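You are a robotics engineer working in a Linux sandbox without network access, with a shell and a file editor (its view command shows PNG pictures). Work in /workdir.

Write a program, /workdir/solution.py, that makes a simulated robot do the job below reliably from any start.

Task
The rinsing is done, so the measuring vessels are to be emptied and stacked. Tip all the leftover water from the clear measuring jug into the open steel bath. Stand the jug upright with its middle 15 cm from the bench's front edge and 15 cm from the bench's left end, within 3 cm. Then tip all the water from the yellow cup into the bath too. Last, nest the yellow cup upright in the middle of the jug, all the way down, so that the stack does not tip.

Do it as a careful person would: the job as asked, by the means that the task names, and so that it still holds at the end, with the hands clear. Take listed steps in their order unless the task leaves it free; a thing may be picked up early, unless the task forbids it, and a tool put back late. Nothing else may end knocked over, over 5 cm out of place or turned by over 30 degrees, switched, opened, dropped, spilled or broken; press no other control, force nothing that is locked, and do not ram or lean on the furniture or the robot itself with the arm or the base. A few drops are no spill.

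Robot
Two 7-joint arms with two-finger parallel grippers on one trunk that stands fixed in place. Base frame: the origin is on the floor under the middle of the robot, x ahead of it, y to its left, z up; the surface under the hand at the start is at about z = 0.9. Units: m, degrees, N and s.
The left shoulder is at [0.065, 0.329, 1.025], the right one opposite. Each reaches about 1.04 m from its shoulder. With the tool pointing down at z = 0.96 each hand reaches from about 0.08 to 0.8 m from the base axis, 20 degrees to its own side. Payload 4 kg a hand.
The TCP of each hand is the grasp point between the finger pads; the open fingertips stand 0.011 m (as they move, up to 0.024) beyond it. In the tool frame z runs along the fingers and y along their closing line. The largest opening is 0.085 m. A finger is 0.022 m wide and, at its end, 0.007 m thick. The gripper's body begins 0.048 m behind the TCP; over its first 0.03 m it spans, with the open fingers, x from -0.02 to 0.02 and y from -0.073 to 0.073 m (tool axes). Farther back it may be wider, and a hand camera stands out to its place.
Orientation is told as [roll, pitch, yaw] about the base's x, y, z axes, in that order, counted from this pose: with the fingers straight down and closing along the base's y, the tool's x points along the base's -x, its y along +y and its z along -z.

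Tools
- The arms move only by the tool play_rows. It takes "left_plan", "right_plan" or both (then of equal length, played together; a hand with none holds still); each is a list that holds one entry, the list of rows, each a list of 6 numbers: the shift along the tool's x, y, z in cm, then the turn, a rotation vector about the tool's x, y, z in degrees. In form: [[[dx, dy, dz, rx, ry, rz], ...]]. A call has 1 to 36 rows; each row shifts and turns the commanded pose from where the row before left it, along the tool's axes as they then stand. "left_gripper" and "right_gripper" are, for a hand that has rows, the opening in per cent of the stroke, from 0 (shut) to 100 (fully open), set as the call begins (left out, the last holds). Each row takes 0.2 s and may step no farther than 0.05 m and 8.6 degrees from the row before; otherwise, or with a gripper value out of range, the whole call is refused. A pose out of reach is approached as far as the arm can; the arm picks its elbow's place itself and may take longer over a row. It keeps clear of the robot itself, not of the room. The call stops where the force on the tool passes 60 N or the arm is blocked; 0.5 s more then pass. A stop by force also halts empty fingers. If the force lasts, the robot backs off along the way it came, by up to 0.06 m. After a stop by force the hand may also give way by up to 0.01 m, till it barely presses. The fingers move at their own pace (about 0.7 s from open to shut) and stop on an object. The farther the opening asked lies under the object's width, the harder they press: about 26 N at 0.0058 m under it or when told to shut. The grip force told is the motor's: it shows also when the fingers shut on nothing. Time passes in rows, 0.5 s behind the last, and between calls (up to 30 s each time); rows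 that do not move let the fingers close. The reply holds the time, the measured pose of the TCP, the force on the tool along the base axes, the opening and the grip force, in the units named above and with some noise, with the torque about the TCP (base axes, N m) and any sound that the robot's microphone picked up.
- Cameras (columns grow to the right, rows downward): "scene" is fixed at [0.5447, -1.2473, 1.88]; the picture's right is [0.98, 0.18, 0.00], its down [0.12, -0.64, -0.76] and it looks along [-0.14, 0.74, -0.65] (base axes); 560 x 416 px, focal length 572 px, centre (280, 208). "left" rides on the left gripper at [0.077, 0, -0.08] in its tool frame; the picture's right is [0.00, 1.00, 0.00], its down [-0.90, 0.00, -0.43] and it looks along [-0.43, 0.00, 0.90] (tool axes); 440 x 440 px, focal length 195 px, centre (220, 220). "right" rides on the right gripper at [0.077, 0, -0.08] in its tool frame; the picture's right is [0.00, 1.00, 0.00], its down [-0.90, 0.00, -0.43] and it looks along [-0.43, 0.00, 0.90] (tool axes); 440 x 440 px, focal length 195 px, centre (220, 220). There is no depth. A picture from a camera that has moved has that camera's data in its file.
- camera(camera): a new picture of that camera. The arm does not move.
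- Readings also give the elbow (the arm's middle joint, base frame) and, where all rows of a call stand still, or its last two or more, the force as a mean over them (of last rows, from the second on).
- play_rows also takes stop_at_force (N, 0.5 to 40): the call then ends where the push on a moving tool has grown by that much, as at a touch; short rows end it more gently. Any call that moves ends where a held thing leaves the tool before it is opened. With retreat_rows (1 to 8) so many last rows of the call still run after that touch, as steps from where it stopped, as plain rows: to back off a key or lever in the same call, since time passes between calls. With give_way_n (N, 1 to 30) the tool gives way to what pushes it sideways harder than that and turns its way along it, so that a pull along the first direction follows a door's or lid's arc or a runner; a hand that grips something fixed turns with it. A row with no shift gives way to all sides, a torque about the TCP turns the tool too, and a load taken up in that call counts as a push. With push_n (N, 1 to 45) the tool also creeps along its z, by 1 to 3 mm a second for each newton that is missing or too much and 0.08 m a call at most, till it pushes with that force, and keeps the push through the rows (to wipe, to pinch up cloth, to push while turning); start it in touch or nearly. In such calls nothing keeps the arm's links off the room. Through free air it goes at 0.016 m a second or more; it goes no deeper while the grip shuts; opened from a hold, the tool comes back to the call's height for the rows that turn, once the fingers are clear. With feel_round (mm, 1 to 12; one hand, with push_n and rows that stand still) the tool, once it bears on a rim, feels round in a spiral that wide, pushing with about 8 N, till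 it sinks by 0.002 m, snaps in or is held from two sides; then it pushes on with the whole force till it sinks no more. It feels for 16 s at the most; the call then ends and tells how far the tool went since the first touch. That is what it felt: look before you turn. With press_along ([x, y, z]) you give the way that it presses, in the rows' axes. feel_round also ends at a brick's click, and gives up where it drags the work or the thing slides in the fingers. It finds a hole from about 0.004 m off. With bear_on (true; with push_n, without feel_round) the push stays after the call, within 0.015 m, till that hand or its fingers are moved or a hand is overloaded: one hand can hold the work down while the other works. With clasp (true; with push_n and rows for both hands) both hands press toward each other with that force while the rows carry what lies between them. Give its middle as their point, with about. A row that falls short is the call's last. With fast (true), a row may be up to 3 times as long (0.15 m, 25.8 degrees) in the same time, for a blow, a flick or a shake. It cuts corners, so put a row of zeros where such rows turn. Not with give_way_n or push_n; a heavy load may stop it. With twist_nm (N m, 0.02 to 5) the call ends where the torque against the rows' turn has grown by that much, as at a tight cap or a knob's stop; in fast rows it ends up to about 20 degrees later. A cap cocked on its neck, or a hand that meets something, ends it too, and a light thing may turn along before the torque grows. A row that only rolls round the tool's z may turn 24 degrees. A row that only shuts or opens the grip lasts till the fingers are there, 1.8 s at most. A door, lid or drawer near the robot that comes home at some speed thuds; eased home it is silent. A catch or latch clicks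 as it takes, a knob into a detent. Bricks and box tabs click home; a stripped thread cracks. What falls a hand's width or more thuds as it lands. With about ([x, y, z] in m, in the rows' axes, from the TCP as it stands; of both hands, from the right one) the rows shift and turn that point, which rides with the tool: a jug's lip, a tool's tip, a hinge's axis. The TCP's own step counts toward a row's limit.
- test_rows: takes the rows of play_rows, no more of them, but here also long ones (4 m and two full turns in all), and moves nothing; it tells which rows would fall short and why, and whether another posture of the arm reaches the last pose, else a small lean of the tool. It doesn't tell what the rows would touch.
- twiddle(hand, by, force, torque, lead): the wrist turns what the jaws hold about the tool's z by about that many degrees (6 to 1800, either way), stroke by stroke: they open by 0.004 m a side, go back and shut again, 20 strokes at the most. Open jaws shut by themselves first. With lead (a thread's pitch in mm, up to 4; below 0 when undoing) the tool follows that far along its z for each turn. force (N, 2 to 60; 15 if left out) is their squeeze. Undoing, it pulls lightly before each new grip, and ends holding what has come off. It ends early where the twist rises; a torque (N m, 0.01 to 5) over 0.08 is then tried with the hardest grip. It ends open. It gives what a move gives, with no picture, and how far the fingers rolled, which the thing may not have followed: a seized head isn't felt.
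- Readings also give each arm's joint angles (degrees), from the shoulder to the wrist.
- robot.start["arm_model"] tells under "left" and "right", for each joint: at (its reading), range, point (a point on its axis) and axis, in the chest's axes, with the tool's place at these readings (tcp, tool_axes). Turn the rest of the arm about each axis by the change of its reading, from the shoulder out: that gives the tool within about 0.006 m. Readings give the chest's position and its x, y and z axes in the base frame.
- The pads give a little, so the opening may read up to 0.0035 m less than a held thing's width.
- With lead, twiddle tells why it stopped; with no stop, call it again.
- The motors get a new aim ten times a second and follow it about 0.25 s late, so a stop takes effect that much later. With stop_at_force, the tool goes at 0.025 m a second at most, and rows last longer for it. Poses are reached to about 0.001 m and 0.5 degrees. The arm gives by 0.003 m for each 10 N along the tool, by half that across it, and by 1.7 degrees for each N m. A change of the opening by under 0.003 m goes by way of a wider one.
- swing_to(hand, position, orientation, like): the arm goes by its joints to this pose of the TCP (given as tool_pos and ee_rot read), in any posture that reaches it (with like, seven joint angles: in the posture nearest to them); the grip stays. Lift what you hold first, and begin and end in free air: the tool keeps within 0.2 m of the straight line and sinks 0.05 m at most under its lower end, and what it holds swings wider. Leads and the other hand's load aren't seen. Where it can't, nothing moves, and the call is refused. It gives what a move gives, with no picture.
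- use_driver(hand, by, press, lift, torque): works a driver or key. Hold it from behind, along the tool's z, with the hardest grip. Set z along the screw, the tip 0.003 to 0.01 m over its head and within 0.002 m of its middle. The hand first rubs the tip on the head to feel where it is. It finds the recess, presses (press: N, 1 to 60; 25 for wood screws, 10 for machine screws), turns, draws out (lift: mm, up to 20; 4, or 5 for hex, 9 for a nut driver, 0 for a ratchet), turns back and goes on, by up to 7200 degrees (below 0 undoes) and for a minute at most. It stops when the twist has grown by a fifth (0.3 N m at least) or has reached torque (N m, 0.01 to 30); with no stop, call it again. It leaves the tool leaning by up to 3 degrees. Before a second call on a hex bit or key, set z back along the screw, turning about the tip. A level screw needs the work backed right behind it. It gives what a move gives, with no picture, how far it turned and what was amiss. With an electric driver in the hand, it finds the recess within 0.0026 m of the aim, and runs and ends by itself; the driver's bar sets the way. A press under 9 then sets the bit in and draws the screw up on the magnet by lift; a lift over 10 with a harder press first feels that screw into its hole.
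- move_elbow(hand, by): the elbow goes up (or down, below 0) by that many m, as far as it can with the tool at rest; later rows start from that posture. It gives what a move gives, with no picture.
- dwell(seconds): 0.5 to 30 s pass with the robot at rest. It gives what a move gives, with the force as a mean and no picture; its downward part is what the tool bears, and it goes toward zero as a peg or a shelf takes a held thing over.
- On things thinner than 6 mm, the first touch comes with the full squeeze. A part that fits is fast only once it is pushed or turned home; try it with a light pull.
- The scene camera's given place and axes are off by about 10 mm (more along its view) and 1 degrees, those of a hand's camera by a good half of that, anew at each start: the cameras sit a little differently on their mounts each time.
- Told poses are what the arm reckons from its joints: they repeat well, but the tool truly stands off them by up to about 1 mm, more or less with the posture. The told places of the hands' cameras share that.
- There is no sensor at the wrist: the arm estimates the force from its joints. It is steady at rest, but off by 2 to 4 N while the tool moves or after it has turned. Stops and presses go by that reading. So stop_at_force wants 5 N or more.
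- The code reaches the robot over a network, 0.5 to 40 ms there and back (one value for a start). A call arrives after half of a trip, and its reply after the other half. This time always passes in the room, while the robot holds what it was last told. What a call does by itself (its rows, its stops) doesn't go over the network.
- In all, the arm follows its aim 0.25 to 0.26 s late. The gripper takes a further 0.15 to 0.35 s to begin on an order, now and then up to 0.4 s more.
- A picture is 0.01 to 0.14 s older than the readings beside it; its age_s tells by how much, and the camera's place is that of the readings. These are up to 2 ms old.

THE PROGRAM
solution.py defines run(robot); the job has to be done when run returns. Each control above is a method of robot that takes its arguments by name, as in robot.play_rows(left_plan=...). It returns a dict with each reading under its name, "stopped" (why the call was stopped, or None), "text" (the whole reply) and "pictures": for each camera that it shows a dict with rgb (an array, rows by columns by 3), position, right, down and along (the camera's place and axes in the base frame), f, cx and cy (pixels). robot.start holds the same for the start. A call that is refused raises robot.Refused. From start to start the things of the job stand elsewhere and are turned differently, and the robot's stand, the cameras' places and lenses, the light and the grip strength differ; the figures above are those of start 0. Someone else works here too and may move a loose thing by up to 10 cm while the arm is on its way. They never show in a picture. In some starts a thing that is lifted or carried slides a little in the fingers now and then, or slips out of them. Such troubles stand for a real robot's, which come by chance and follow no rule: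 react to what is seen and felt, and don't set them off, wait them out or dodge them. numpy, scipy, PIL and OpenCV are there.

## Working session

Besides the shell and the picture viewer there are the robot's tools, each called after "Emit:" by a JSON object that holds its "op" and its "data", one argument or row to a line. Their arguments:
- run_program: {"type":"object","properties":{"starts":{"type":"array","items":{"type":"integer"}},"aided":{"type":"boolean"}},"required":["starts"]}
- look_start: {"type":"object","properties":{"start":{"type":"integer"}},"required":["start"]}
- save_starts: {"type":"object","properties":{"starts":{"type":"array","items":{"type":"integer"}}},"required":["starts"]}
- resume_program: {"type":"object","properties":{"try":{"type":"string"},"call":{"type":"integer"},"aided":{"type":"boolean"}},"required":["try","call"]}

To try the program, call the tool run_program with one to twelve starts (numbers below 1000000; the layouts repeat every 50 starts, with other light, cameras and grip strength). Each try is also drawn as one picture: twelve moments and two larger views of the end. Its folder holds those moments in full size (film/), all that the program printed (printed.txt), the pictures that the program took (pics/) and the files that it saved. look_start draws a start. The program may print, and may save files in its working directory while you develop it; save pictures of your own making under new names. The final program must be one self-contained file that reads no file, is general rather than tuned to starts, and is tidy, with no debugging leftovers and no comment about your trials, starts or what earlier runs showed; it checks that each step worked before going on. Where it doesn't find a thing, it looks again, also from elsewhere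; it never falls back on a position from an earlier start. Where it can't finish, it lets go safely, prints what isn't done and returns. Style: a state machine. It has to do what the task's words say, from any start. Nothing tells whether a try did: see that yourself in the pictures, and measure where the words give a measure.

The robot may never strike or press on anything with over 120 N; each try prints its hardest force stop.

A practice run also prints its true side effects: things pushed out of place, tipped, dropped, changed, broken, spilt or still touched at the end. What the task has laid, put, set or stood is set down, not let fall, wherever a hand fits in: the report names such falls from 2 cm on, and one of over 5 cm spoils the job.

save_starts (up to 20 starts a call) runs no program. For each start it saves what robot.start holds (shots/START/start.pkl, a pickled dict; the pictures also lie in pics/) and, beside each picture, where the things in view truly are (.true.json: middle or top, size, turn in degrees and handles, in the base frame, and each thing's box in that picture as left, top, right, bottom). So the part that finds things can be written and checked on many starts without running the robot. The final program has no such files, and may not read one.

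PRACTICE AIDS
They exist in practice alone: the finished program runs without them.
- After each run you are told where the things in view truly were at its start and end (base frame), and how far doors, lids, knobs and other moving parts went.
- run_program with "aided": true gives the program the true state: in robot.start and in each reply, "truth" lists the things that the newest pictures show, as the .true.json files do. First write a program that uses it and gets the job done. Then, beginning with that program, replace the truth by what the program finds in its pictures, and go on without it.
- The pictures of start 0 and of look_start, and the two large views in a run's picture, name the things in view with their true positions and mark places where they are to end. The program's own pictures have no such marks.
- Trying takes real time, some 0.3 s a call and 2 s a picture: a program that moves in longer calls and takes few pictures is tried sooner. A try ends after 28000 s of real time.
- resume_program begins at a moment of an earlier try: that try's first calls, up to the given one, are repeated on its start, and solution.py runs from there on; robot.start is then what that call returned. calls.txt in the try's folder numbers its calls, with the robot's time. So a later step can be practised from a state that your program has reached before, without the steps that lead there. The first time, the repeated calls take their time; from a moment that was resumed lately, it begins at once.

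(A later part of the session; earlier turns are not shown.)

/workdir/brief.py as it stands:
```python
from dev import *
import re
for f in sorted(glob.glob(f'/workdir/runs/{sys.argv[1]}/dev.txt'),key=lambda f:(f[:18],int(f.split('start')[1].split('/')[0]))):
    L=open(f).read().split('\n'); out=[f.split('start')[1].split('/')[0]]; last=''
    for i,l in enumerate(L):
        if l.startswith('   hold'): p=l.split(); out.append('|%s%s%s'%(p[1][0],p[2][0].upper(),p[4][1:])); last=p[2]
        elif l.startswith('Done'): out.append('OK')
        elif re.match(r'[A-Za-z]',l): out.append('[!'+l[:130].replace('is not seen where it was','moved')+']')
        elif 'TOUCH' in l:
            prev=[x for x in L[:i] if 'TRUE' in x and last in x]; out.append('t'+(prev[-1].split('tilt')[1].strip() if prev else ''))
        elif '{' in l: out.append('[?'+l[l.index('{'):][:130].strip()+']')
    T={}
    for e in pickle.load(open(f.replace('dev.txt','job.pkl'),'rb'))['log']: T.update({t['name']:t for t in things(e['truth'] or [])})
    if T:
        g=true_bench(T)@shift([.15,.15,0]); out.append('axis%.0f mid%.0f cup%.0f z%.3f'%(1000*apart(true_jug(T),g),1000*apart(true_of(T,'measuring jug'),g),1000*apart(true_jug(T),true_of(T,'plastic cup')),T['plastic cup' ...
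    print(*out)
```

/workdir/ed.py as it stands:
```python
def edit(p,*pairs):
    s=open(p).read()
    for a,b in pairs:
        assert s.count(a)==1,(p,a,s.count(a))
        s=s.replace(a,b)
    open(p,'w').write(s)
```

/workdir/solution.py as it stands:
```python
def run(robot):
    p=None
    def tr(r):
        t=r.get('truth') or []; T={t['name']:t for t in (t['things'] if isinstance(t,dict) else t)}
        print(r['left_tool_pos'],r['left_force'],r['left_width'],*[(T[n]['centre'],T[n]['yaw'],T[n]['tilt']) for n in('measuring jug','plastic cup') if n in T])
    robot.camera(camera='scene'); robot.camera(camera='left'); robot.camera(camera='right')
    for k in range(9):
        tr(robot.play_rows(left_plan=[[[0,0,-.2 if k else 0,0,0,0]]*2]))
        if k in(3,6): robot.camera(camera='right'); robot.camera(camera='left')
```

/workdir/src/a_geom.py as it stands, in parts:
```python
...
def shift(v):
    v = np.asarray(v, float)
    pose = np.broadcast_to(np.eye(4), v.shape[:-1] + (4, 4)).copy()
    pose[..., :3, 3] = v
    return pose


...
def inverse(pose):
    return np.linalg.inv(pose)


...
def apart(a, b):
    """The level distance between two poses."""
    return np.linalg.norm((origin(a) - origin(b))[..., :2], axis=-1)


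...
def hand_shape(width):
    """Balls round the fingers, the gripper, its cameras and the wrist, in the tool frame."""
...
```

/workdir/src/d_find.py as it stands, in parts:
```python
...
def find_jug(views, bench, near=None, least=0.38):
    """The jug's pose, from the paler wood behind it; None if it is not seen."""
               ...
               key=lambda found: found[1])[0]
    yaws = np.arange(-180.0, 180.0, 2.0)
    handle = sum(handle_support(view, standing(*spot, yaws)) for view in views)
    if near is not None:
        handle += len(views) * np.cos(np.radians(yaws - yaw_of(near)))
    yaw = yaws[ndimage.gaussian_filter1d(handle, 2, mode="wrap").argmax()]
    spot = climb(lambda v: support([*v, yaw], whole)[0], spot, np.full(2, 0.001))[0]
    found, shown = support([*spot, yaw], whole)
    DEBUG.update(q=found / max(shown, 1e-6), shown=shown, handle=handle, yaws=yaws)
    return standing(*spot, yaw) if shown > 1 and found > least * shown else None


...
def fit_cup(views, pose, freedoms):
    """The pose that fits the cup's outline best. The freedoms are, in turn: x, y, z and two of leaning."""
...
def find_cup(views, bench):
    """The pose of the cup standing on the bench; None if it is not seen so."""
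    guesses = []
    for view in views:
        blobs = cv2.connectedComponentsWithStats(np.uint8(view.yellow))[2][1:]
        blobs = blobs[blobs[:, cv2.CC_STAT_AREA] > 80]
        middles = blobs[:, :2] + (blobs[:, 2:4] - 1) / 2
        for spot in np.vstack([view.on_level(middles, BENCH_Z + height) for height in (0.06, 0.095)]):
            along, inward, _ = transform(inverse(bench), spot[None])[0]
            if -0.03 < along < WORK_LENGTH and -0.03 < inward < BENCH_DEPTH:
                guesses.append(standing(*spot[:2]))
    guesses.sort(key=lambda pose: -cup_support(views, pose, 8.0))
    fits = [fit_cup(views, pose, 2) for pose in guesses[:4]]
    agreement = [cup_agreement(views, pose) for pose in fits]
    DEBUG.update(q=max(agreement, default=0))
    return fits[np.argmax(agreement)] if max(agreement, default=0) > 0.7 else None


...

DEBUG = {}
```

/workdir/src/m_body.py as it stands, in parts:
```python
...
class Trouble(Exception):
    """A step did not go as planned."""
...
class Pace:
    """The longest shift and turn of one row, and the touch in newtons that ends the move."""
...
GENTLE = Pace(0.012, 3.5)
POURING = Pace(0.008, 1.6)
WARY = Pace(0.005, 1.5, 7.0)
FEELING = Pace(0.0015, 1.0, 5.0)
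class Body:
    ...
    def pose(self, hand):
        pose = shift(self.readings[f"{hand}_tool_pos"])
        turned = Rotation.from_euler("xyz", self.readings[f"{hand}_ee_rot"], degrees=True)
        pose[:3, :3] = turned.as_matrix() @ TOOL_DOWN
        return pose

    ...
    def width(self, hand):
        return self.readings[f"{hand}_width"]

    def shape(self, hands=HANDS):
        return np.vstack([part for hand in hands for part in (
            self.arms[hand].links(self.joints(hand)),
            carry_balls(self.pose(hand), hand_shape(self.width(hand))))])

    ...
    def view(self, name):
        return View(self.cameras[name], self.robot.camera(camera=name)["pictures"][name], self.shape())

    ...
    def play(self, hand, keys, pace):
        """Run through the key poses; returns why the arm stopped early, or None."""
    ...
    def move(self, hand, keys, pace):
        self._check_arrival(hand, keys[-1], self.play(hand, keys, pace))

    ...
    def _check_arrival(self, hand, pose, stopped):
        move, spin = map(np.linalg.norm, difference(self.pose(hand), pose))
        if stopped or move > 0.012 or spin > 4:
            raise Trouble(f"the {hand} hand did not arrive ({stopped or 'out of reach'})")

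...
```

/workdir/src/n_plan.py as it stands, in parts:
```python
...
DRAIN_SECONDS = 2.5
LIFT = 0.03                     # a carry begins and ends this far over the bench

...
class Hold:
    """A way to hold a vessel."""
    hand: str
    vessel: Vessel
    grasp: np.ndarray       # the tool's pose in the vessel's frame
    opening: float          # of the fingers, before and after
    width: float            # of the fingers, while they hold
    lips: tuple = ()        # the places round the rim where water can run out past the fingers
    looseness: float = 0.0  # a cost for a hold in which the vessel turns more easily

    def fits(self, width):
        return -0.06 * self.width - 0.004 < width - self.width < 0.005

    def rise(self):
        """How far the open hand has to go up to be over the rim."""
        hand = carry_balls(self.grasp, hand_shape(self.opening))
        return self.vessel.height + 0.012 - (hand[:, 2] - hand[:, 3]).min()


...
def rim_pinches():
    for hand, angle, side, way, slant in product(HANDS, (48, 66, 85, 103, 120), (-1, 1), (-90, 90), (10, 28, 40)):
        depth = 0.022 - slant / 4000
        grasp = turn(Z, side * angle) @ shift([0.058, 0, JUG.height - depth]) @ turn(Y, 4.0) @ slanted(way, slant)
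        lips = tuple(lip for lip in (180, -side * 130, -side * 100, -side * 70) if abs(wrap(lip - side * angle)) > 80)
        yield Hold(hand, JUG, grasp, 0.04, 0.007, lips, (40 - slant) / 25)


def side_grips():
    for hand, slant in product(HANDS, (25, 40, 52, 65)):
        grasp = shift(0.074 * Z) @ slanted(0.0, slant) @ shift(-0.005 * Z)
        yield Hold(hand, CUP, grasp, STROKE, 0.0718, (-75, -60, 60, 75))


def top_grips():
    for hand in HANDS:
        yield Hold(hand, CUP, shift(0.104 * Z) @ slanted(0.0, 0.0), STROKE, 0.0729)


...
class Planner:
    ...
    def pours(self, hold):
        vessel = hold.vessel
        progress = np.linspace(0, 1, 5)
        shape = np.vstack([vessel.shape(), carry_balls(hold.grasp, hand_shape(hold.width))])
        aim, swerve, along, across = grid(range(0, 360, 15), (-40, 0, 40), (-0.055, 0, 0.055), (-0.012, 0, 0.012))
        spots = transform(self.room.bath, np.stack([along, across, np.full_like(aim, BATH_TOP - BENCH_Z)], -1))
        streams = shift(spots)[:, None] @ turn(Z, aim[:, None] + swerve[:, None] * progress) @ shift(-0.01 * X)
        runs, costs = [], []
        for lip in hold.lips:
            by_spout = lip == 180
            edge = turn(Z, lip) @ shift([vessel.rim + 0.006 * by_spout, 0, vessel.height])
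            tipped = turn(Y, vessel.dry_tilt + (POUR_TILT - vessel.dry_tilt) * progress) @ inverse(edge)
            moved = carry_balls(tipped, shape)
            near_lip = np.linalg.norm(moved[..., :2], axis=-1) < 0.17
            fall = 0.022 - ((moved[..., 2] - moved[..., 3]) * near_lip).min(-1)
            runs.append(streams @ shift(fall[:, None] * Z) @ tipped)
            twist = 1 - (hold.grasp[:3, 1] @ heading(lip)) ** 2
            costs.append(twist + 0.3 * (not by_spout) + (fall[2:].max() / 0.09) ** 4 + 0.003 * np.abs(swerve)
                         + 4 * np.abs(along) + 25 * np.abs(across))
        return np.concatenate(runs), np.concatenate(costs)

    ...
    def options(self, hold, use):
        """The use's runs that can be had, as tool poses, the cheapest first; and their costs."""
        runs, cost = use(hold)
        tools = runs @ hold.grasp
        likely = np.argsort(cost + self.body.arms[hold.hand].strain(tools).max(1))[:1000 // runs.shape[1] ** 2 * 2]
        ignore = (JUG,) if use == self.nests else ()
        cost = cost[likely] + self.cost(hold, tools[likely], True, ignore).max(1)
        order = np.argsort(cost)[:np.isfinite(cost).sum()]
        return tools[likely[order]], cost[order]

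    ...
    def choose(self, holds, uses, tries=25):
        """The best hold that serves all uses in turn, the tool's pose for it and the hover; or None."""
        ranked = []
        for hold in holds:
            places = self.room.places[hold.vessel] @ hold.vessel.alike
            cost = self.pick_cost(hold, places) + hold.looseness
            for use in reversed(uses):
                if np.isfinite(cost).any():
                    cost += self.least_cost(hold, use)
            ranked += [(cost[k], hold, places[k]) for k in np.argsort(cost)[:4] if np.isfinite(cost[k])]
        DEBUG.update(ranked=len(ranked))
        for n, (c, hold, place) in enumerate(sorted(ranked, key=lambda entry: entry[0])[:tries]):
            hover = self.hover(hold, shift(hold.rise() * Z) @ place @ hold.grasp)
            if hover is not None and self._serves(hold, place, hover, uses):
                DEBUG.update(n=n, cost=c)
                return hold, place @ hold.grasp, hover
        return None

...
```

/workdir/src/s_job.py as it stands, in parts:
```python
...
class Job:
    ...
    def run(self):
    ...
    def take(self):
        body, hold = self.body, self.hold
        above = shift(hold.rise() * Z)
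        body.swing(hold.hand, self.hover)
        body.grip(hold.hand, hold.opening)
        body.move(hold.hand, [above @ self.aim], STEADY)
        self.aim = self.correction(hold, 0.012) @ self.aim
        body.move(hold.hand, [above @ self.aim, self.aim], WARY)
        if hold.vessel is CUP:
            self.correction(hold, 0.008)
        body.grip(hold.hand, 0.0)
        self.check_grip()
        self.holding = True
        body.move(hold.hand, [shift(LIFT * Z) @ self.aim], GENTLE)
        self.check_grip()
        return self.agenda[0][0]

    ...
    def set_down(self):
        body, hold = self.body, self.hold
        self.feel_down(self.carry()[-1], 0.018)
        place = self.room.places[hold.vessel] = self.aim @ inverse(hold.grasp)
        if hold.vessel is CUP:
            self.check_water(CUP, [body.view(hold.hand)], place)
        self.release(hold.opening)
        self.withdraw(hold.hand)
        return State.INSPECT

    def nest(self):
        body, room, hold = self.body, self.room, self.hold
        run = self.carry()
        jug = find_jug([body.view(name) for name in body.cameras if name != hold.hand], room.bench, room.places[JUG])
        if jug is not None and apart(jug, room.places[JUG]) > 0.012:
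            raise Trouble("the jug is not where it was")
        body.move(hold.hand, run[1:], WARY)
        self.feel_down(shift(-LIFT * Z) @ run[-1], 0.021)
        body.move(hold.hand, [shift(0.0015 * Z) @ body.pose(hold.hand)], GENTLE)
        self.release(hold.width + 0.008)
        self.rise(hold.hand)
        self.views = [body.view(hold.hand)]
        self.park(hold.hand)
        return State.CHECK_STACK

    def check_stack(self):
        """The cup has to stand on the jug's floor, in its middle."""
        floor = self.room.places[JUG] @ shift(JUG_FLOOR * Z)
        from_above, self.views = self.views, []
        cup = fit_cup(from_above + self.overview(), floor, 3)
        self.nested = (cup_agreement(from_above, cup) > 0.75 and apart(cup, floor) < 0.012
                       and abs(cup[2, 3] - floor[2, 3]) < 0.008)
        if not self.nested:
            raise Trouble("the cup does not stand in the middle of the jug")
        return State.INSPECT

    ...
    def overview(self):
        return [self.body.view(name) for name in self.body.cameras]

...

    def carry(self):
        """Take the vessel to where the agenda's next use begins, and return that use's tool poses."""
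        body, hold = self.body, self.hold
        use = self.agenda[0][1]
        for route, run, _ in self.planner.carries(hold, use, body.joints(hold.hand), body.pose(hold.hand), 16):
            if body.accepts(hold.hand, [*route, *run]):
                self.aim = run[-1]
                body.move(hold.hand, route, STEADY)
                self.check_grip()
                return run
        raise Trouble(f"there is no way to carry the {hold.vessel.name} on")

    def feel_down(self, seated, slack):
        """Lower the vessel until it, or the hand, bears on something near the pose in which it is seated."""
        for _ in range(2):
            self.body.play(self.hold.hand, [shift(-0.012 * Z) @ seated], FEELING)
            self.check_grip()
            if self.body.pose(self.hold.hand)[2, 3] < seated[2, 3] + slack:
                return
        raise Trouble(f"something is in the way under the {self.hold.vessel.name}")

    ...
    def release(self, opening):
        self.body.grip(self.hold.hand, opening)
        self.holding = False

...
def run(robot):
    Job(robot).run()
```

```bash
cd /workdir && python - <<'E'
from ed import edit
edit('src/n_plan.py',
('LIFT = 0.03                     #','LIFT = 0.035                    #'),
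('    width: float            # of the fingers, while they hold\n','    widths: tuple           # the least and the most that they read while they hold\n'),
('        return -0.06 * self.width - 0.004 < width - self.width < 0.005','        return min(self.widths) < width < max(self.widths)'),
('grasp, 0.04, 0.007, lips,','grasp, 0.032, (0.0026, 0.012), lips,'),
('STROKE, 0.0718, (-75','STROKE, (0.063, 0.077), (-75'),
('STROKE, 0.0729)','STROKE, (0.064, 0.0765))'),
('hand_shape(hold.width))])','hand_shape(np.mean(hold.widths)))])'),
('''.max(1))[:1000 // runs.shape[1] ** 2 * 2]''','''.max(1))[:80 if use == self.pours else 500]'''),
('''        DEBUG.update(ranked=len(ranked))
        for n, (c, hold, place) in enumerate(sorted(ranked, key=lambda entry: entry[0])[:tries]):''','''        for _, hold, place in sorted(ranked, key=lambda entry: entry[0])[:tries]:'''),
('                DEBUG.update(n=n, cost=c)\n',''))
edit('src/d_find.py',
('    DEBUG.update(q=found / max(shown, 1e-6), shown=shown, handle=handle, yaws=yaws)\n',''),
('    DEBUG.update(q=max(agreement, default=0))\n',''),
('\n\nDEBUG = {}\n',''))
edit('src/m_body.py',
('''({stopped or 'out of reach'})")''','''({(stopped or 'out of reach').split(';')[0]})")'''))
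edit('src/s_job.py',
('        body.move(hold.hand, [above @ self.aim, self.aim], WARY)\n','        self.descend([above @ self.aim, self.aim])\n'),
('self.feel_down(self.carry()[-1], 0.018)','self.feel_down(self.carry()[-1], 0.024)'),
('''        body.move(hold.hand, run[1:], WARY)
        self.feel_down(shift(-LIFT * Z) @ run[-1], 0.021)
        body.move(hold.hand, [shift(0.0015 * Z) @ body.pose(hold.hand)], GENTLE)
        self.release(hold.width + 0.008)
        self.rise(hold.hand)
''','''        self.check_cup_in_hand()
        self.descend(run[1:])
        self.feel_down(shift(-LIFT * Z) @ run[-1], 0.016)
        self.check_cup_in_hand()
        off_the_rim = shift(0.003 * Z) @ body.pose(hold.hand)
        body.move(hold.hand, [off_the_rim], GENTLE)
        self.release(body.width(hold.hand) + 0.0045)
        body.move(hold.hand, [shift(0.025 * Z) @ off_the_rim], CREEPING)
        self.rise(hold.hand)
'''),
('''        floor = self.room.places[JUG] @ shift(JUG_FLOOR * Z)
        from_above, self.views = self.views, []
        cup = fit_cup(from_above + self.overview(), floor, 3)
''','''        from_above, self.views = self.views, []
        views = from_above + self.overview()
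        jug = find_jug(views, self.room.bench, self.room.places[JUG])
        floor = (self.room.places[JUG] if jug is None else jug) @ shift(JUG_FLOOR * Z)
        cup = fit_cup(views, floor, 3)
'''),
('''    def carry(self):''','''    def check_cup_in_hand(self):
        """The cup has to hang as it was taken, or it would not come to stand in the jug's middle."""
        expected = self.body.pose(self.hold.hand) @ inverse(self.hold.grasp)
        seen = fit_cup([self.body.view(self.hold.hand)], expected, 5)
        if apart(seen, expected) > 0.009 or seen[2, 3] - expected[2, 3] > 0.005:
            raise Trouble("the cup has slid in the fingers")

    def carry(self):'''),
('''    def feel_down(self, seated, slack):''','''    def descend(self, keys):
        """Go down through the key poses. The force reading is unsteady, so a touch counts when it comes twice."""
        body, hand = self.body, self.hold.hand
        if body.play(hand, keys, WARY):
            body.move(hand, [shift(0.008 * Z) @ body.pose(hand)], GENTLE)
            body.move(hand, keys[-1:], WARY)

    def feel_down(self, seated, slack):'''),
('[shift(-0.012 * Z) @ seated], FEELING','[shift(-0.02 * Z) @ seated], FEELING'))
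edit('src/m_body.py',('WARY = Pace','CREEPING = Pace(0.003, 1.0)\nWARY = Pace'))
E
tail -5 src/d_find.py; cat t_plan.py; cat src/*.py harness.py > solution.py; python -c "import solution"
```

```text
    def gap(self, shape):
        cells = transform(inverse(self.bench), shape[..., :3])[..., ::-1] / self.CELL
        distance = ndimage.map_coordinates(self.distance, np.moveaxis(cells, -1, 0), order=1, mode="nearest")
        return (distance - shape[..., 3]).min(-1)
from dev import *
class FR:
    def __init__(s,d): s.start=d
def setup(s):
    d=start_of(s); body=Body(FR(d)); L=truth_of(s); T={t['name']:t for t in L}
    try: B=true_bench(T)
    except KeyError: B=standing(0,0,-45)@shift([.08,.25,0])
    for f in logs():
        if f.endswith(f'start{s}/log.pkl'): B=pickle.load(open('/workdir/my/mounts.pkl','rb'))[f][1]
    room=Room(); room.bench=B; room.bath=true_of(T,'ultrasonic bath'); room.places={JUG:true_jug(T),CUP:true_of(T,'plastic cup')}
    cl=Clutter(B); loc=transform(inverse(B),cl.floor); H=.135*((np.abs(loc[...,0]-.65)<.135)&(np.abs(loc[...,1]-.25)<.095))
    solid=cl.levels[:,None,None]<H; cl.distance=.01*(ndimage.distance_transform_edt(~solid)-ndimage.distance_transform_edt(solid)); room.clutter=cl
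    body.readings=dict(d)
    for h in HANDS:
        a=body.arms[h]; p=viewpoint(a,room,origin(B@shift([.3,.3,0])),a.shoulder+PR*heading(PA*np.sign(a.shoulder[1]))+0.4*Z)
        body.readings.update({h+'_tool_pos':origin(p),h+'_ee_rot':Rotation.from_matrix(p[:3,:3]@TOOL_DOWN).as_euler('xyz',degrees=True),h+'_joint angles':np.degrees(a.posture(p)[0])})
    return body,room,Planner(body,room)
PR,PA=.42,35
def show(r):
    if r is None: return 'NONE(%d)'%DEBUG['ranked']
    h=r[0]; return '%s a%4.0f s%2.0f c%.1f n%d/%d'%(h.hand[0],bearing(origin(h.grasp)),180-tilt_of(h.grasp),DEBUG['cost'],DEBUG['n'],DEBUG['ranked'])
def end(P,r,use): 
    p=P.options(r[0],use)[0][0][-1]@inverse(r[0].grasp); P.room.places[r[0].vessel]=p; return origin(inverse(P.room.bench)@p)[:2].round(2)
if __name__=='__main__':
  for s in eval(sys.argv[1]):
    body,room,P=setup(s); t=time.time(); out=['%2d'%s]
    r=P.choose(list(rim_pinches()),[P.pours,P.stands]); out+=['J',show(r),'%.0fs'%(time.time()-t)]
    if r: end(P,r,P.stands)
    else: room.places[JUG]=room.goal
    rest=P.rests_for(list(top_grips()),P.nests)
    r=P.choose(list(side_grips()),[P.pours,rest])
    if r is None:
        rl=P.rests_for(list(side_grips()),P.pours); r=P.choose(list(side_grips()),[rl]); out+=['| relay',show(r)]
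        if r: out+=[end(P,r,rl)]; r=P.choose(list(side_grips()),[P.pours,rest])
    out+=['| C',show(r)]
    if r: out+=[end(P,r,rest),'| N',show(P.choose(list(top_grips()),[P.nests]))]
    print(*out,'%.0fs'%(time.time()-t),flush=True)
```

```bash
cd /workdir && python - <<'E'
from ed import edit
edit('src/s_job.py',
('''        if body.play(hand, keys, WARY):
''','''        try:
            body.move(hand, keys, WARY)
        except Trouble:
'''))
edit('t_plan.py',("'NONE(%d)'%DEBUG['ranked']","'NONE'"),(" c%.1f n%d/%d'","'"),(",DEBUG['cost'],DEBUG['n'],DEBUG['ranked'])",")"))
E
cat src/*.py harness.py > solution.py; python -c "import solution"; cp solution.py my/sol_013.py
```

```text
(no output)
```

Emit:
{"op": "run_program", "data": {
  "starts": [14,23,25,26,27,28,29,30,31,32,33,34],
  "aided": true
}}

```text
start 14: the program ran to its end; ended at 249 s after 104 calls; force stops 0; side effects: none; picture: runs/013_start14/film.png
truly, at the start (base frame, m): measuring jug middle [0.503, 0.092, 0.972], turned -45.0 degrees; ultrasonic bath middle [0.78, 0.179, 0.99], turned -55.0 degrees; plastic cup middle [0.67, 0.009, 0.95], turned -98.0 degrees; sealant tin middle [0.719, 0.497, 0.925], turned -45.0 degrees; tester lid middle [0.855, -0.114, 0.995], turned to -0.0 degrees (shut 0.0, open 100.0)
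truly, at the end (base frame, m): measuring jug middle [0.489, 0.126, 0.972], turned -15.0 degrees; ultrasonic bath middle [0.78, 0.179, 0.99], turned -55.0 degrees; fitting bench top top [1.365, -0.474, 0.9], turned -45.0 degrees; plastic cup middle [0.472, 0.132, 0.954], turned 108.0 degrees
truly, parts that move: tester lid turns from 0 (shut) to 100 (open) degrees: -0 at the start, -0 to -0 on the way, -0 at the end; ultrasonic bath timer knob turns from 0 (shut) to 270 (open) degrees: 0 at the start, 0 to 0 on the way, 0 at the end; ultrasonic bath power button slides from 0 (shut) to 2 (open) mm: -0 at the start, -0 to -0 on the way, -0 at the end; green test button slides from 0 (shut) to 4 (open) mm: -0 at the start, -0 to -0 on the way, -0 at the end; tester power switch turns from 0 (shut) to 90 (open) degrees: 0 at the start, 0 to 0 on the way, 0 at the end; left fitting bench drawer slides from 0 (shut) to 465 (open) mm: 0 at the start, 0 to 0 on the way, 0 at the end

start 23: the program ran to its end; ended at 248 s after 104 calls; force stops 0; side effects: none; picture: runs/013_start23/film.png
truly, at the start (base frame, m): measuring jug middle [0.476, 0.099, 0.972], turned -45.0 degrees; ultrasonic bath middle [0.699, 0.142, 0.99], turned -32.0 degrees; plastic cup middle [0.602, -0.206, 0.95], turned -2.0 degrees; sealant tin middle [0.695, 0.412, 0.925], turned -45.0 degrees; sealant tin middle [0.766, 0.342, 0.925], turned -45.0 degrees
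truly, at the end (base frame, m): measuring jug middle [0.45, 0.082, 0.972], turned -75.0 degrees; ultrasonic bath middle [0.699, 0.142, 0.99], turned -32.0 degrees; fitting bench top top [1.329, -0.509, 0.9], turned -45.0 degrees; plastic cup middle [0.443, 0.097, 0.954], turned 156.0 degrees
truly, parts that move: ultrasonic bath timer knob turns from 0 (shut) to 270 (open) degrees: 0 at the start, 0 to 0 on the way, 0 at the end; tester lid turns from 0 (shut) to 100 (open) degrees: -0 at the start, -0 to -0 on the way, -0 at the end; green test button slides from 0 (shut) to 4 (open) mm: -0 at the start, -0 to -0 on the way, -0 at the end; tester power switch turns from 0 (shut) to 90 (open) degrees: 0 at the start, 0 to 0 on the way, 0 at the end; left fitting bench drawer slides from 0 (shut) to 465 (open) mm: 0 at the start, 0 to 0 on the way, 0 at the end; ultrasonic bath power button slides from 0 (shut) to 2 (open) mm: -0 at the start, -0 to -0 on the way, -0 at the end

start 25: the program ran to its end; ended at 388 s after 173 calls; force stops 0; side effects: none; picture: runs/013_start25/film.png
truly, at the start (base frame, m): measuring jug middle [0.544, -0.07, 0.972], turned -45.0 degrees; ultrasonic bath middle [0.869, 0.133, 0.99], turned 27.0 degrees; plastic cup middle [0.665, -0.203, 0.95], turned -113.0 degrees
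truly, at the end (base frame, m): measuring jug middle [0.525, 0.101, 0.972], turned 38.0 degrees; ultrasonic bath middle [0.869, 0.133, 0.99], turned 27.0 degrees; fitting bench top top [1.4, -0.509, 0.9], turned -45.0 degrees; plastic cup middle [0.508, 0.088, 0.954], turned 157.0 degrees
truly, parts that move: ultrasonic bath timer knob turns from 0 (shut) to 270 (open) degrees: 0 at the start, 0 to 0 on the way, 0 at the end; tester lid turns from 0 (shut) to 100 (open) degrees: -0 at the start, -0 to -0 on the way, -0 at the end; ultrasonic bath power button slides from 0 (shut) to 2 (open) mm: -0 at the start, -0 to -0 on the way, -0 at the end; green test button slides from 0 (shut) to 4 (open) mm: -0 at the start, -0 to -0 on the way, -0 at the end; tester power switch turns from 0 (shut) to 90 (open) degrees: 0 at the start, 0 to 0 on the way, 0 at the end; left fitting bench drawer slides from 0 (shut) to 465 (open) mm: 0 at the start, 0 to 0 on the way, 0 at the end

start 26: the program ran to its end; ended at 263 s after 114 calls; force stops 0; side effects: none; picture: runs/013_start26/film.png
truly, at the start (base frame, m): measuring jug middle [0.522, 0.145, 0.972], turned -90.0 degrees; ultrasonic bath middle [0.699, -0.068, 0.99], turned 11.0 degrees; plastic cup middle [0.441, -0.219, 0.95], turned 117.0 degrees; green test button middle [0.518, -0.415, 0.959], slid to -0.0 (shut 0.0, open 0.004); tester lid middle [0.573, -0.285, 0.995], turned to -0.0 degrees (shut 0.0, open 100.0); tester power switch middle [0.575, -0.45, 0.974], turned to 0.0 degrees (shut 0.0, open 90.0); drive motor middle [0.483, -0.632, 0.919], turned -175.0 degrees
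truly, at the end (base frame, m): measuring jug middle [0.483, 0.139, 0.972], turned -95.0 degrees; ultrasonic bath middle [0.699, -0.068, 0.99], turned 11.0 degrees; fitting bench top top [0.68, -0.9, 0.9], turned -90.0 degrees; plastic cup middle [0.485, 0.156, 0.954], turned 21.0 degrees; green test button middle [0.518, -0.415, 0.959], slid to -0.0 (shut 0.0, open 0.004); tester power switch middle [0.575, -0.45, 0.974], turned to 0.0 degrees (shut 0.0, open 90.0); tester lid middle [0.573, -0.285, 0.995], turned to -0.0 degrees (shut 0.0, open 100.0); drive motor middle [0.483, -0.632, 0.919], turned -175.0 degrees; drive motor middle [0.483, -0.727, 0.919], turned 173.0 degrees
truly, parts that move: green test button slides from 0 (shut) to 4 (open) mm: -0 at the start, -0 to -0 on the way, -0 at the end; tester lid turns from 0 (shut) to 100 (open) degrees: -0 at the start, -0 to -0 on the way, -0 at the end; tester power switch turns from 0 (shut) to 90 (open) degrees: 0 at the start, 0 to 0 on the way, 0 at the end; ultrasonic bath timer knob turns from 0 (shut) to 270 (open) degrees: 0 at the start, 0 to 0 on the way, 0 at the end; gauge needle turns from 0 (shut) to 270 (open) degrees: 0 at the start, 0 to 0 on the way, 0 at the end; ultrasonic bath power button slides from 0 (shut) to 2 (open) mm: -0 at the start, -0 to -0 on the way, -0 at the end

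start 27: the program ran to its end; ended at 252 s after 104 calls; force stops 0; side effects: none; picture: runs/013_start27/film.png
truly, at the start (base frame, m): measuring jug middle [0.465, 0.229, 0.972], turned -45.0 degrees; ultrasonic bath middle [0.788, 0.217, 0.99], turned 115.0 degrees; plastic cup middle [0.633, -0.046, 0.95], turned 141.0 degrees; sealant tin middle [0.667, 0.549, 0.925], turned -45.0 degrees; sealant tin middle [0.738, 0.479, 0.925], turned -45.0 degrees
truly, at the end (base frame, m): measuring jug middle [0.452, 0.154, 0.972], turned -66.0 degrees; ultrasonic bath middle [0.788, 0.217, 0.99], turned 115.0 degrees; fitting bench top top [1.329, -0.438, 0.9], turned -45.0 degrees; plastic cup middle [0.443, 0.168, 0.954], turned -50.0 degrees; sealant tin middle [0.667, 0.549, 0.925], turned -45.0 degrees
truly, parts that move: ultrasonic bath timer knob turns from 0 (shut) to 270 (open) degrees: 0 at the start, 0 to 0 on the way, 0 at the end; tester lid turns from 0 (shut) to 100 (open) degrees: -0 at the start, -0 to -0 on the way, -0 at the end; green test button slides from 0 (shut) to 4 (open) mm: -0 at the start, -0 to -0 on the way, -0 at the end; tester power switch turns from 0 (shut) to 90 (open) degrees: 0 at the start, 0 to 0 on the way, 0 at the end; left fitting bench drawer slides from 0 (shut) to 465 (open) mm: 0 at the start, 0 to 0 on the way, 0 at the end

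start 28: the program ran to its end; ended at 343 s after 148 calls; force stops 0; side effects: none; picture: runs/013_start28/film.png
truly, at the start (base frame, m): measuring jug middle [0.652, -0.16, 0.972], turned -45.0 degrees; ultrasonic bath middle [0.761, 0.09, 0.99], turned 119.0 degrees; plastic cup middle [0.851, -0.433, 0.95], turned -132.0 degrees; sealant tin middle [0.771, 0.375, 0.925], turned -45.0 degrees
truly, at the end (base frame, m): measuring jug middle [0.493, 0.051, 0.972], turned -13.0 degrees; ultrasonic bath middle [0.761, 0.09, 0.99], turned 119.0 degrees; fitting bench top top [1.365, -0.544, 0.9], turned -45.0 degrees; plastic cup middle [0.481, 0.053, 0.954], turned -113.0 degrees
truly, parts that move: tester lid turns from 0 (shut) to 100 (open) degrees: -0 at the start, -0 to -0 on the way, -0 at the end; green test button slides from 0 (shut) to 4 (open) mm: -0 at the start, -0 to -0 on the way, -0 at the end; left fitting bench drawer slides from 0 (shut) to 465 (open) mm: 0 at the start, 0 to 0 on the way, 0 at the end; tester power switch turns from 0 (shut) to 90 (open) degrees: 0 at the start, 0 to 0 on the way, 0 at the end; gauge needle turns from 0 (shut) to 270 (open) degrees: 0 at the start, 0 to 0 on the way, 0 at the end

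start 29: the program ran to its end; ended at 250 s after 104 calls; force stops 0; side effects: none; picture: runs/013_start29/film.png
truly, at the start (base frame, m): measuring jug middle [0.565, -0.055, 0.972], turned -45.0 degrees; ultrasonic bath middle [0.884, 0.156, 0.99], turned -104.0 degrees; plastic cup middle [0.712, -0.023, 0.95], turned 154.0 degrees; sealant tin middle [0.74, 0.457, 0.925], turned -45.0 degrees
truly, at the end (base frame, m): measuring jug middle [0.454, 0.079, 0.972], turned -58.0 degrees; ultrasonic bath middle [0.884, 0.156, 0.99], turned -104.0 degrees; fitting bench top top [1.329, -0.509, 0.9], turned -45.0 degrees; plastic cup middle [0.446, 0.092, 0.954], turned 39.0 degrees
truly, parts that move: ultrasonic bath timer knob turns from 0 (shut) to 270 (open) degrees: 0 at the start, 0 to 0 on the way, 0 at the end; tester lid turns from 0 (shut) to 100 (open) degrees: -0 at the start, -0 to -0 on the way, -0 at the end; ultrasonic bath power button slides from 0 (shut) to 2 (open) mm: -0 at the start, -0 to -0 on the way, -0 at the end; left fitting bench drawer slides from 0 (shut) to 465 (open) mm: 0 at the start, 0 to 0 on the way, 0 at the end; green test button slides from 0 (shut) to 4 (open) mm: -0 at the start, -0 to -0 on the way, -0 at the end; tester power switch turns from 0 (shut) to 90 (open) degrees: 0 at the start, 0 to 0 on the way, 0 at the end; gauge needle turns from 0 (shut) to 270 (open) degrees: 0 at the start, 0 to 0 on the way, 0 at the end

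start 30: the program ran to its end; ended at 241 s after 104 calls; force stops 0; side effects: none; picture: runs/013_start30/film.png
truly, at the start (base frame, m): measuring jug middle [0.579, -0.012, 0.972], turned -45.0 degrees; ultrasonic bath middle [0.868, 0.168, 0.99], turned -60.0 degrees; plastic cup middle [0.805, -0.38, 0.95], turned 30.0 degrees; sealant tin middle [0.697, 0.449, 0.925], turned -45.0 degrees; sealant tin middle [0.767, 0.378, 0.925], turned -45.0 degrees
truly, at the end (base frame, m): measuring jug middle [0.454, 0.084, 0.972], turned -53.0 degrees; ultrasonic bath middle [0.868, 0.168, 0.99], turned -60.0 degrees; fitting bench top top [1.329, -0.509, 0.9], turned -45.0 degrees; plastic cup middle [0.454, 0.099, 0.954], turned 67.0 degrees
truly, parts that move: ultrasonic bath timer knob turns from 0 (shut) to 270 (open) degrees: 0 at the start, 0 to 0 on the way, 0 at the end; tester lid turns from 0 (shut) to 100 (open) degrees: -0 at the start, -0 to -0 on the way, -0 at the end; green test button slides from 0 (shut) to 4 (open) mm: -0 at the start, -0 to -0 on the way, -0 at the end; tester power switch turns from 0 (shut) to 90 (open) degrees: 0 at the start, 0 to 0 on the way, 0 at the end; ultrasonic bath power button slides from 0 (shut) to 2 (open) mm: -0 at the start, -0 to -0 on the way, -0 at the end; left fitting bench drawer slides from 0 (shut) to 465 (open) mm: 0 at the start, 0 to 0 on the way, 0 at the end

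start 31: the program ran to its end; ended at 304 s after 112 calls; force stops 0; side effects: beaker tipped; jug tipped; jug was dropped, not set down; picture: runs/013_start31/film.png
truly, at the start (base frame, m): measuring jug middle [0.559, -0.061, 0.972], turned -45.0 degrees; ultrasonic bath middle [0.563, 0.249, 0.99], turned -43.0 degrees; plastic cup middle [0.79, -0.353, 0.95], turned -154.0 degrees; ultrasonic bath timer knob middle [0.522, 0.156, 0.932], turned to 0.0 degrees (shut 0.0, open 270.0); sealant tin middle [0.682, 0.464, 0.925], turned -45.0 degrees; sealant tin middle [0.752, 0.393, 0.925], turned -45.0 degrees
truly, at the end (base frame, m): measuring jug middle [0.5, -0.095, 0.051], turned -11.0 degrees; ultrasonic bath middle [0.563, 0.249, 0.99], turned -43.0 degrees; fitting bench top top [1.329, -0.509, 0.9], turned -45.0 degrees; plastic cup middle [0.546, 0.092, 0.033], turned 161.0 degrees
truly, parts that move: ultrasonic bath timer knob turns from 0 (shut) to 270 (open) degrees: 0 at the start, 0 to 0 on the way, 0 at the end; tester lid turns from 0 (shut) to 100 (open) degrees: -0 at the start, -0 to -0 on the way, -0 at the end; green test button slides from 0 (shut) to 4 (open) mm: -0 at the start, -0 to -0 on the way, -0 at the end; ultrasonic bath power button slides from 0 (shut) to 2 (open) mm: -0 at the start, -0 to -0 on the way, -0 at the end; tester power switch turns from 0 (shut) to 90 (open) degrees: 0 at the start, 0 to 0 on the way, 0 at the end; left fitting bench drawer slides from 0 (shut) to 465 (open) mm: 0 at the start, 0 to 0 on the way, 0 at the end; gauge needle turns from 0 (shut) to 270 (open) degrees: 0 at the start, 0 to 0 on the way, 0 at the end

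start 32: the program ran to its end; ended at 305 s after 129 calls; force stops 0; side effects: none; picture: runs/013_start32/film.png
truly, at the start (base frame, m): measuring jug middle [0.518, -0.053, 0.972], turned -45.0 degrees; ultrasonic bath middle [0.964, 0.22, 0.99], turned 135.0 degrees; plastic cup middle [0.751, -0.296, 0.95], turned -62.0 degrees
truly, at the end (base frame, m): measuring jug middle [0.487, 0.126, 0.972], turned -32.0 degrees; ultrasonic bath middle [0.964, 0.22, 0.99], turned 135.0 degrees; fitting bench top top [1.365, -0.474, 0.9], turned -45.0 degrees; plastic cup middle [0.479, 0.142, 0.954], turned -129.0 degrees
truly, parts that move: tester lid turns from 0 (shut) to 100 (open) degrees: -0 at the start, -0 to -0 on the way, -0 at the end; green test button slides from 0 (shut) to 4 (open) mm: -0 at the start, -0 to -0 on the way, -0 at the end; tester power switch turns from 0 (shut) to 90 (open) degrees: 0 at the start, 0 to 0 on the way, 0 at the end; left fitting bench drawer slides from 0 (shut) to 465 (open) mm: 0 at the start, 0 to 0 on the way, 0 at the end

start 33: the program ran to its end; ended at 236 s after 104 calls; force stops 0; side effects: none; picture: runs/013_start33/film.png
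truly, at the start (base frame, m): measuring jug middle [0.532, 0.311, 0.972], turned 0.0 degrees; ultrasonic bath middle [0.274, 0.597, 0.99], turned 167.0 degrees; plastic cup middle [0.596, 0.521, 0.95], turned 57.0 degrees; tester lid middle [0.735, 0.473, 0.995], turned to -0.0 degrees (shut 0.0, open 100.0); left fitting bench drawer middle [0.611, 0.447, 0.777], slid to 0.0 (shut 0.0, open 0.465)
truly, at the end (base frame, m): measuring jug middle [0.311, 0.386, 0.972], turned 29.0 degrees; ultrasonic bath middle [0.274, 0.597, 0.99], turned 167.0 degrees; fitting bench top top [1.35, 0.58, 0.9], turned 0.0 degrees; plastic cup middle [0.293, 0.372, 0.954], turned 114.0 degrees
truly, parts that move: tester lid turns from 0 (shut) to 100 (open) degrees: -0 at the start, -0 to -0 on the way, -0 at the end; left fitting bench drawer slides from 0 (shut) to 465 (open) mm: 0 at the start, 0 to 0 on the way, 0 at the end; ultrasonic bath timer knob turns from 0 (shut) to 270 (open) degrees: 0 at the start, 0 to 0 on the way, 0 at the end; green test button slides from 0 (shut) to 4 (open) mm: -0 at the start, -0 to -0 on the way, -0 at the end; tester power switch turns from 0 (shut) to 90 (open) degrees: 0 at the start, 0 to 0 on the way, 0 at the end; gauge needle turns from 0 (shut) to 270 (open) degrees: 0 at the start, 0 to 0 on the way, 0 at the end

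start 34: the program ran to its end; ended at 297 s after 132 calls; force stops 0; side effects: none; picture: runs/013_start34/film.png
truly, at the start (base frame, m): measuring jug middle [0.605, -0.199, 0.972], turned -45.0 degrees; ultrasonic bath middle [0.684, 0.22, 0.99], turned -46.0 degrees; plastic cup middle [0.865, -0.391, 0.95], turned 125.0 degrees; ultrasonic bath timer knob middle [0.638, 0.128, 0.932], turned to 0.0 degrees (shut 0.0, open 270.0); sealant tin middle [0.726, 0.373, 0.925], turned -45.0 degrees; ultrasonic bath power button middle [0.685, 0.089, 0.926], slid to -0.0 (shut 0.0, open 0.002)
truly, at the end (base frame, m): measuring jug middle [0.488, 0.051, 0.972], turned -30.0 degrees; ultrasonic bath middle [0.684, 0.22, 0.99], turned -46.0 degrees; fitting bench top top [1.365, -0.544, 0.9], turned -45.0 degrees; plastic cup middle [0.477, 0.07, 0.954], turned -106.0 degrees
truly, parts that move: ultrasonic bath timer knob turns from 0 (shut) to 270 (open) degrees: 0 at the start, 0 to 0 on the way, 0 at the end; ultrasonic bath power button slides from 0 (shut) to 2 (open) mm: -0 at the start, -0 to -0 on the way, -0 at the end; tester lid turns from 0 (shut) to 100 (open) degrees: -0 at the start, -0 to -0 on the way, -0 at the end; green test button slides from 0 (shut) to 4 (open) mm: -0 at the start, -0 to -0 on the way, -0 at the end; left fitting bench drawer slides from 0 (shut) to 465 (open) mm: 0 at the start, 0 to 0 on the way, 0 at the end; tester power switch turns from 0 (shut) to 90 (open) degrees: 0 at the start, 0 to 0 on the way, 0 at the end; gauge needle turns from 0 (shut) to 270 (open) degrees: 0 at the start, 0 to 0 on the way, 0 at the end
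```

```bash
cd /workdir && python brief.py '013*'; grep -A34 '== nest' runs/013_start31/dev.txt | cut -c1-150
```

```text
14 |lJ40 t1 |lC52 t0 |lC0 t0 OK axis7 mid8 cup3 z0.954
23 |lJ40 t1 |lC52 t0 |rC0 t0 OK axis5 mid11 cup3 z0.954
25 |lJ40 t6 |rJ40 [!TAKE: the jug moved] |rJ40 t1 |rJ40 t1 |lC52 t2 |lC0 t3 [!NEST: the cup has slid in the fingers] t3 |lC0 t2 OK axis3 mid13 cup6 z0.954
26 |rJ40 t1 |lC52 t2 |lC0 [!TAKE: the cup moved] |lC0 t0 OK axis6 mid11 cup2 z0.954
27 |lJ40 t1 |lC52 t9 |lC0 t0 OK axis5 mid11 cup3 z0.954
28 |lJ40 [!TAKE: the jug moved] |lJ40 [!TAKE: the jug moved] |lJ40 t1 |rC52 t0 [!INSPECT: no standing cup is seen] |lC0 t0 OK axis4 mid13 cup3 z0.954
29 |lJ40 t1 |lC52 t0 |lC0 t0 OK axis1 mid16 cup0 z0.954
30 |lJ40 t1 |rC65 t0 |lC0 t0 OK axis4 mid12 cup10 z0.954
31 |lJ40 t3 |rC52 t1 |rC0 t0 [!NEST: the cup has slid in the fingers] [!SET_DOWN: there is no way to carry the cup on] [!SET_DOWN: there is no way to carry the cup on] [!SET_DOWN: there is no way to carry the cup on] [!SET_DOWN: there is no way to carry the cup on] [!SET_DOWN: there is no way to carry the cup on] [!SET_DOWN: there is no way to carry the cup on] [!SET_DOWN: there is no way to carry the cup on] [!SET_DOWN: there is no way to carry the cup on] [!SET_DOWN: there is no way to carry the cup on] [!SET_DOWN: there is no way to carry the cup on] [!SET_DOWN: there is no way to carry the cup on] [!SET_DOWN: there is no way to carry the cup on] [!SET_DOWN: there is no way to carry the cup on] [!SET_DOWN: there is no way to carry the cup on] [!SET_DOWN: there is no way to carry the cup on] t0 [?{'heard': 'thud, thud'}] [!Not done: nesting the cup in the jug.] axis6 mid19 cup6 z0.967
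32 |lJ40 [!SET_DOWN: the left hand did not arrive (stopped in row 25 (left hand): the held thing left the tool)] |lJ40 t3 |lC65 t4 |lC0 t0 OK axis10 mid6 cup9 z0.954
33 |lJ40 t1 |lC40 t0 |lC0 t0 OK axis2 mid13 cup8 z0.954
34 |lJ40 t3 |lJ40 t1 |rC52 t3 |rC0 [!TAKE: the cup moved] |rC0 t1 OK axis6 mid9 cup12 z0.954
== nest
   86 play_ r t220 [0.441, 0.0749, 1.166] F [-0.5, -0.4, 0.3] w 0.0728  
      TRUE plastic cup [0.445, 0.078, 1.112] -77.0 tilt 7 
   87 cam scene
   88 cam left
   89 cam right
   90 play_ r t226 [0.4502, 0.0832, 1.0427] F [0.1, 0.8, -1.0] w 0.0728  
      TRUE plastic cup [0.449, 0.082, 0.989] -77.0 tilt 0 
   91 play_ r t231 [0.4505, 0.0838, 1.0212] F [0.3, -0.6, 0.3] w 0.0728 stopped in row 19 (right hand): TOUCH 
      TRUE plastic cup [0.45, 0.082, 0.967] -77.0 tilt 1 
   92 cam right
NEST: the cup has slid in the fingers
== recover
   93 play_ r t234 [0.4504, 0.0834, 1.1688] F [0.2, -0.5, -0.4] w 0.0721  
      TRUE plastic cup [0.45, 0.082, 1.115] -79.0 tilt 0 
== set_down
SET_DOWN: there is no way to carry the cup on
== recover
   94 play_ r t237 [0.4505, 0.0831, 1.1686] F [0.6, 0.7, 0.0] w 0.0721  
== set_down
SET_DOWN: there is no way to carry the cup on
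== recover
   95 play_ r t241 [0.4505, 0.0831, 1.1686] F [0.5, 0.6, -0.1] w 0.0721  
== set_down
SET_DOWN: there is no way to carry the cup on
== recover
   96 play_ r t244 [0.4504, 0.0828, 1.1696] F [0.7, 0.6, -0.2] w 0.0721  
== set_down
SET_DOWN: there is no way to carry the cup on
== recover
   97 play_ r t248 [0.4505, 0.0828, 1.1695] F [0.3, 0.4, -0.6] w 0.0721  
== set_down
SET_DOWN: there is no way to carry the cup on
== recover
   98 play_ r t251 [0.4505, 0.0828, 1.1695] F [0.3, 0.5, -0.5] w 0.0721  
```

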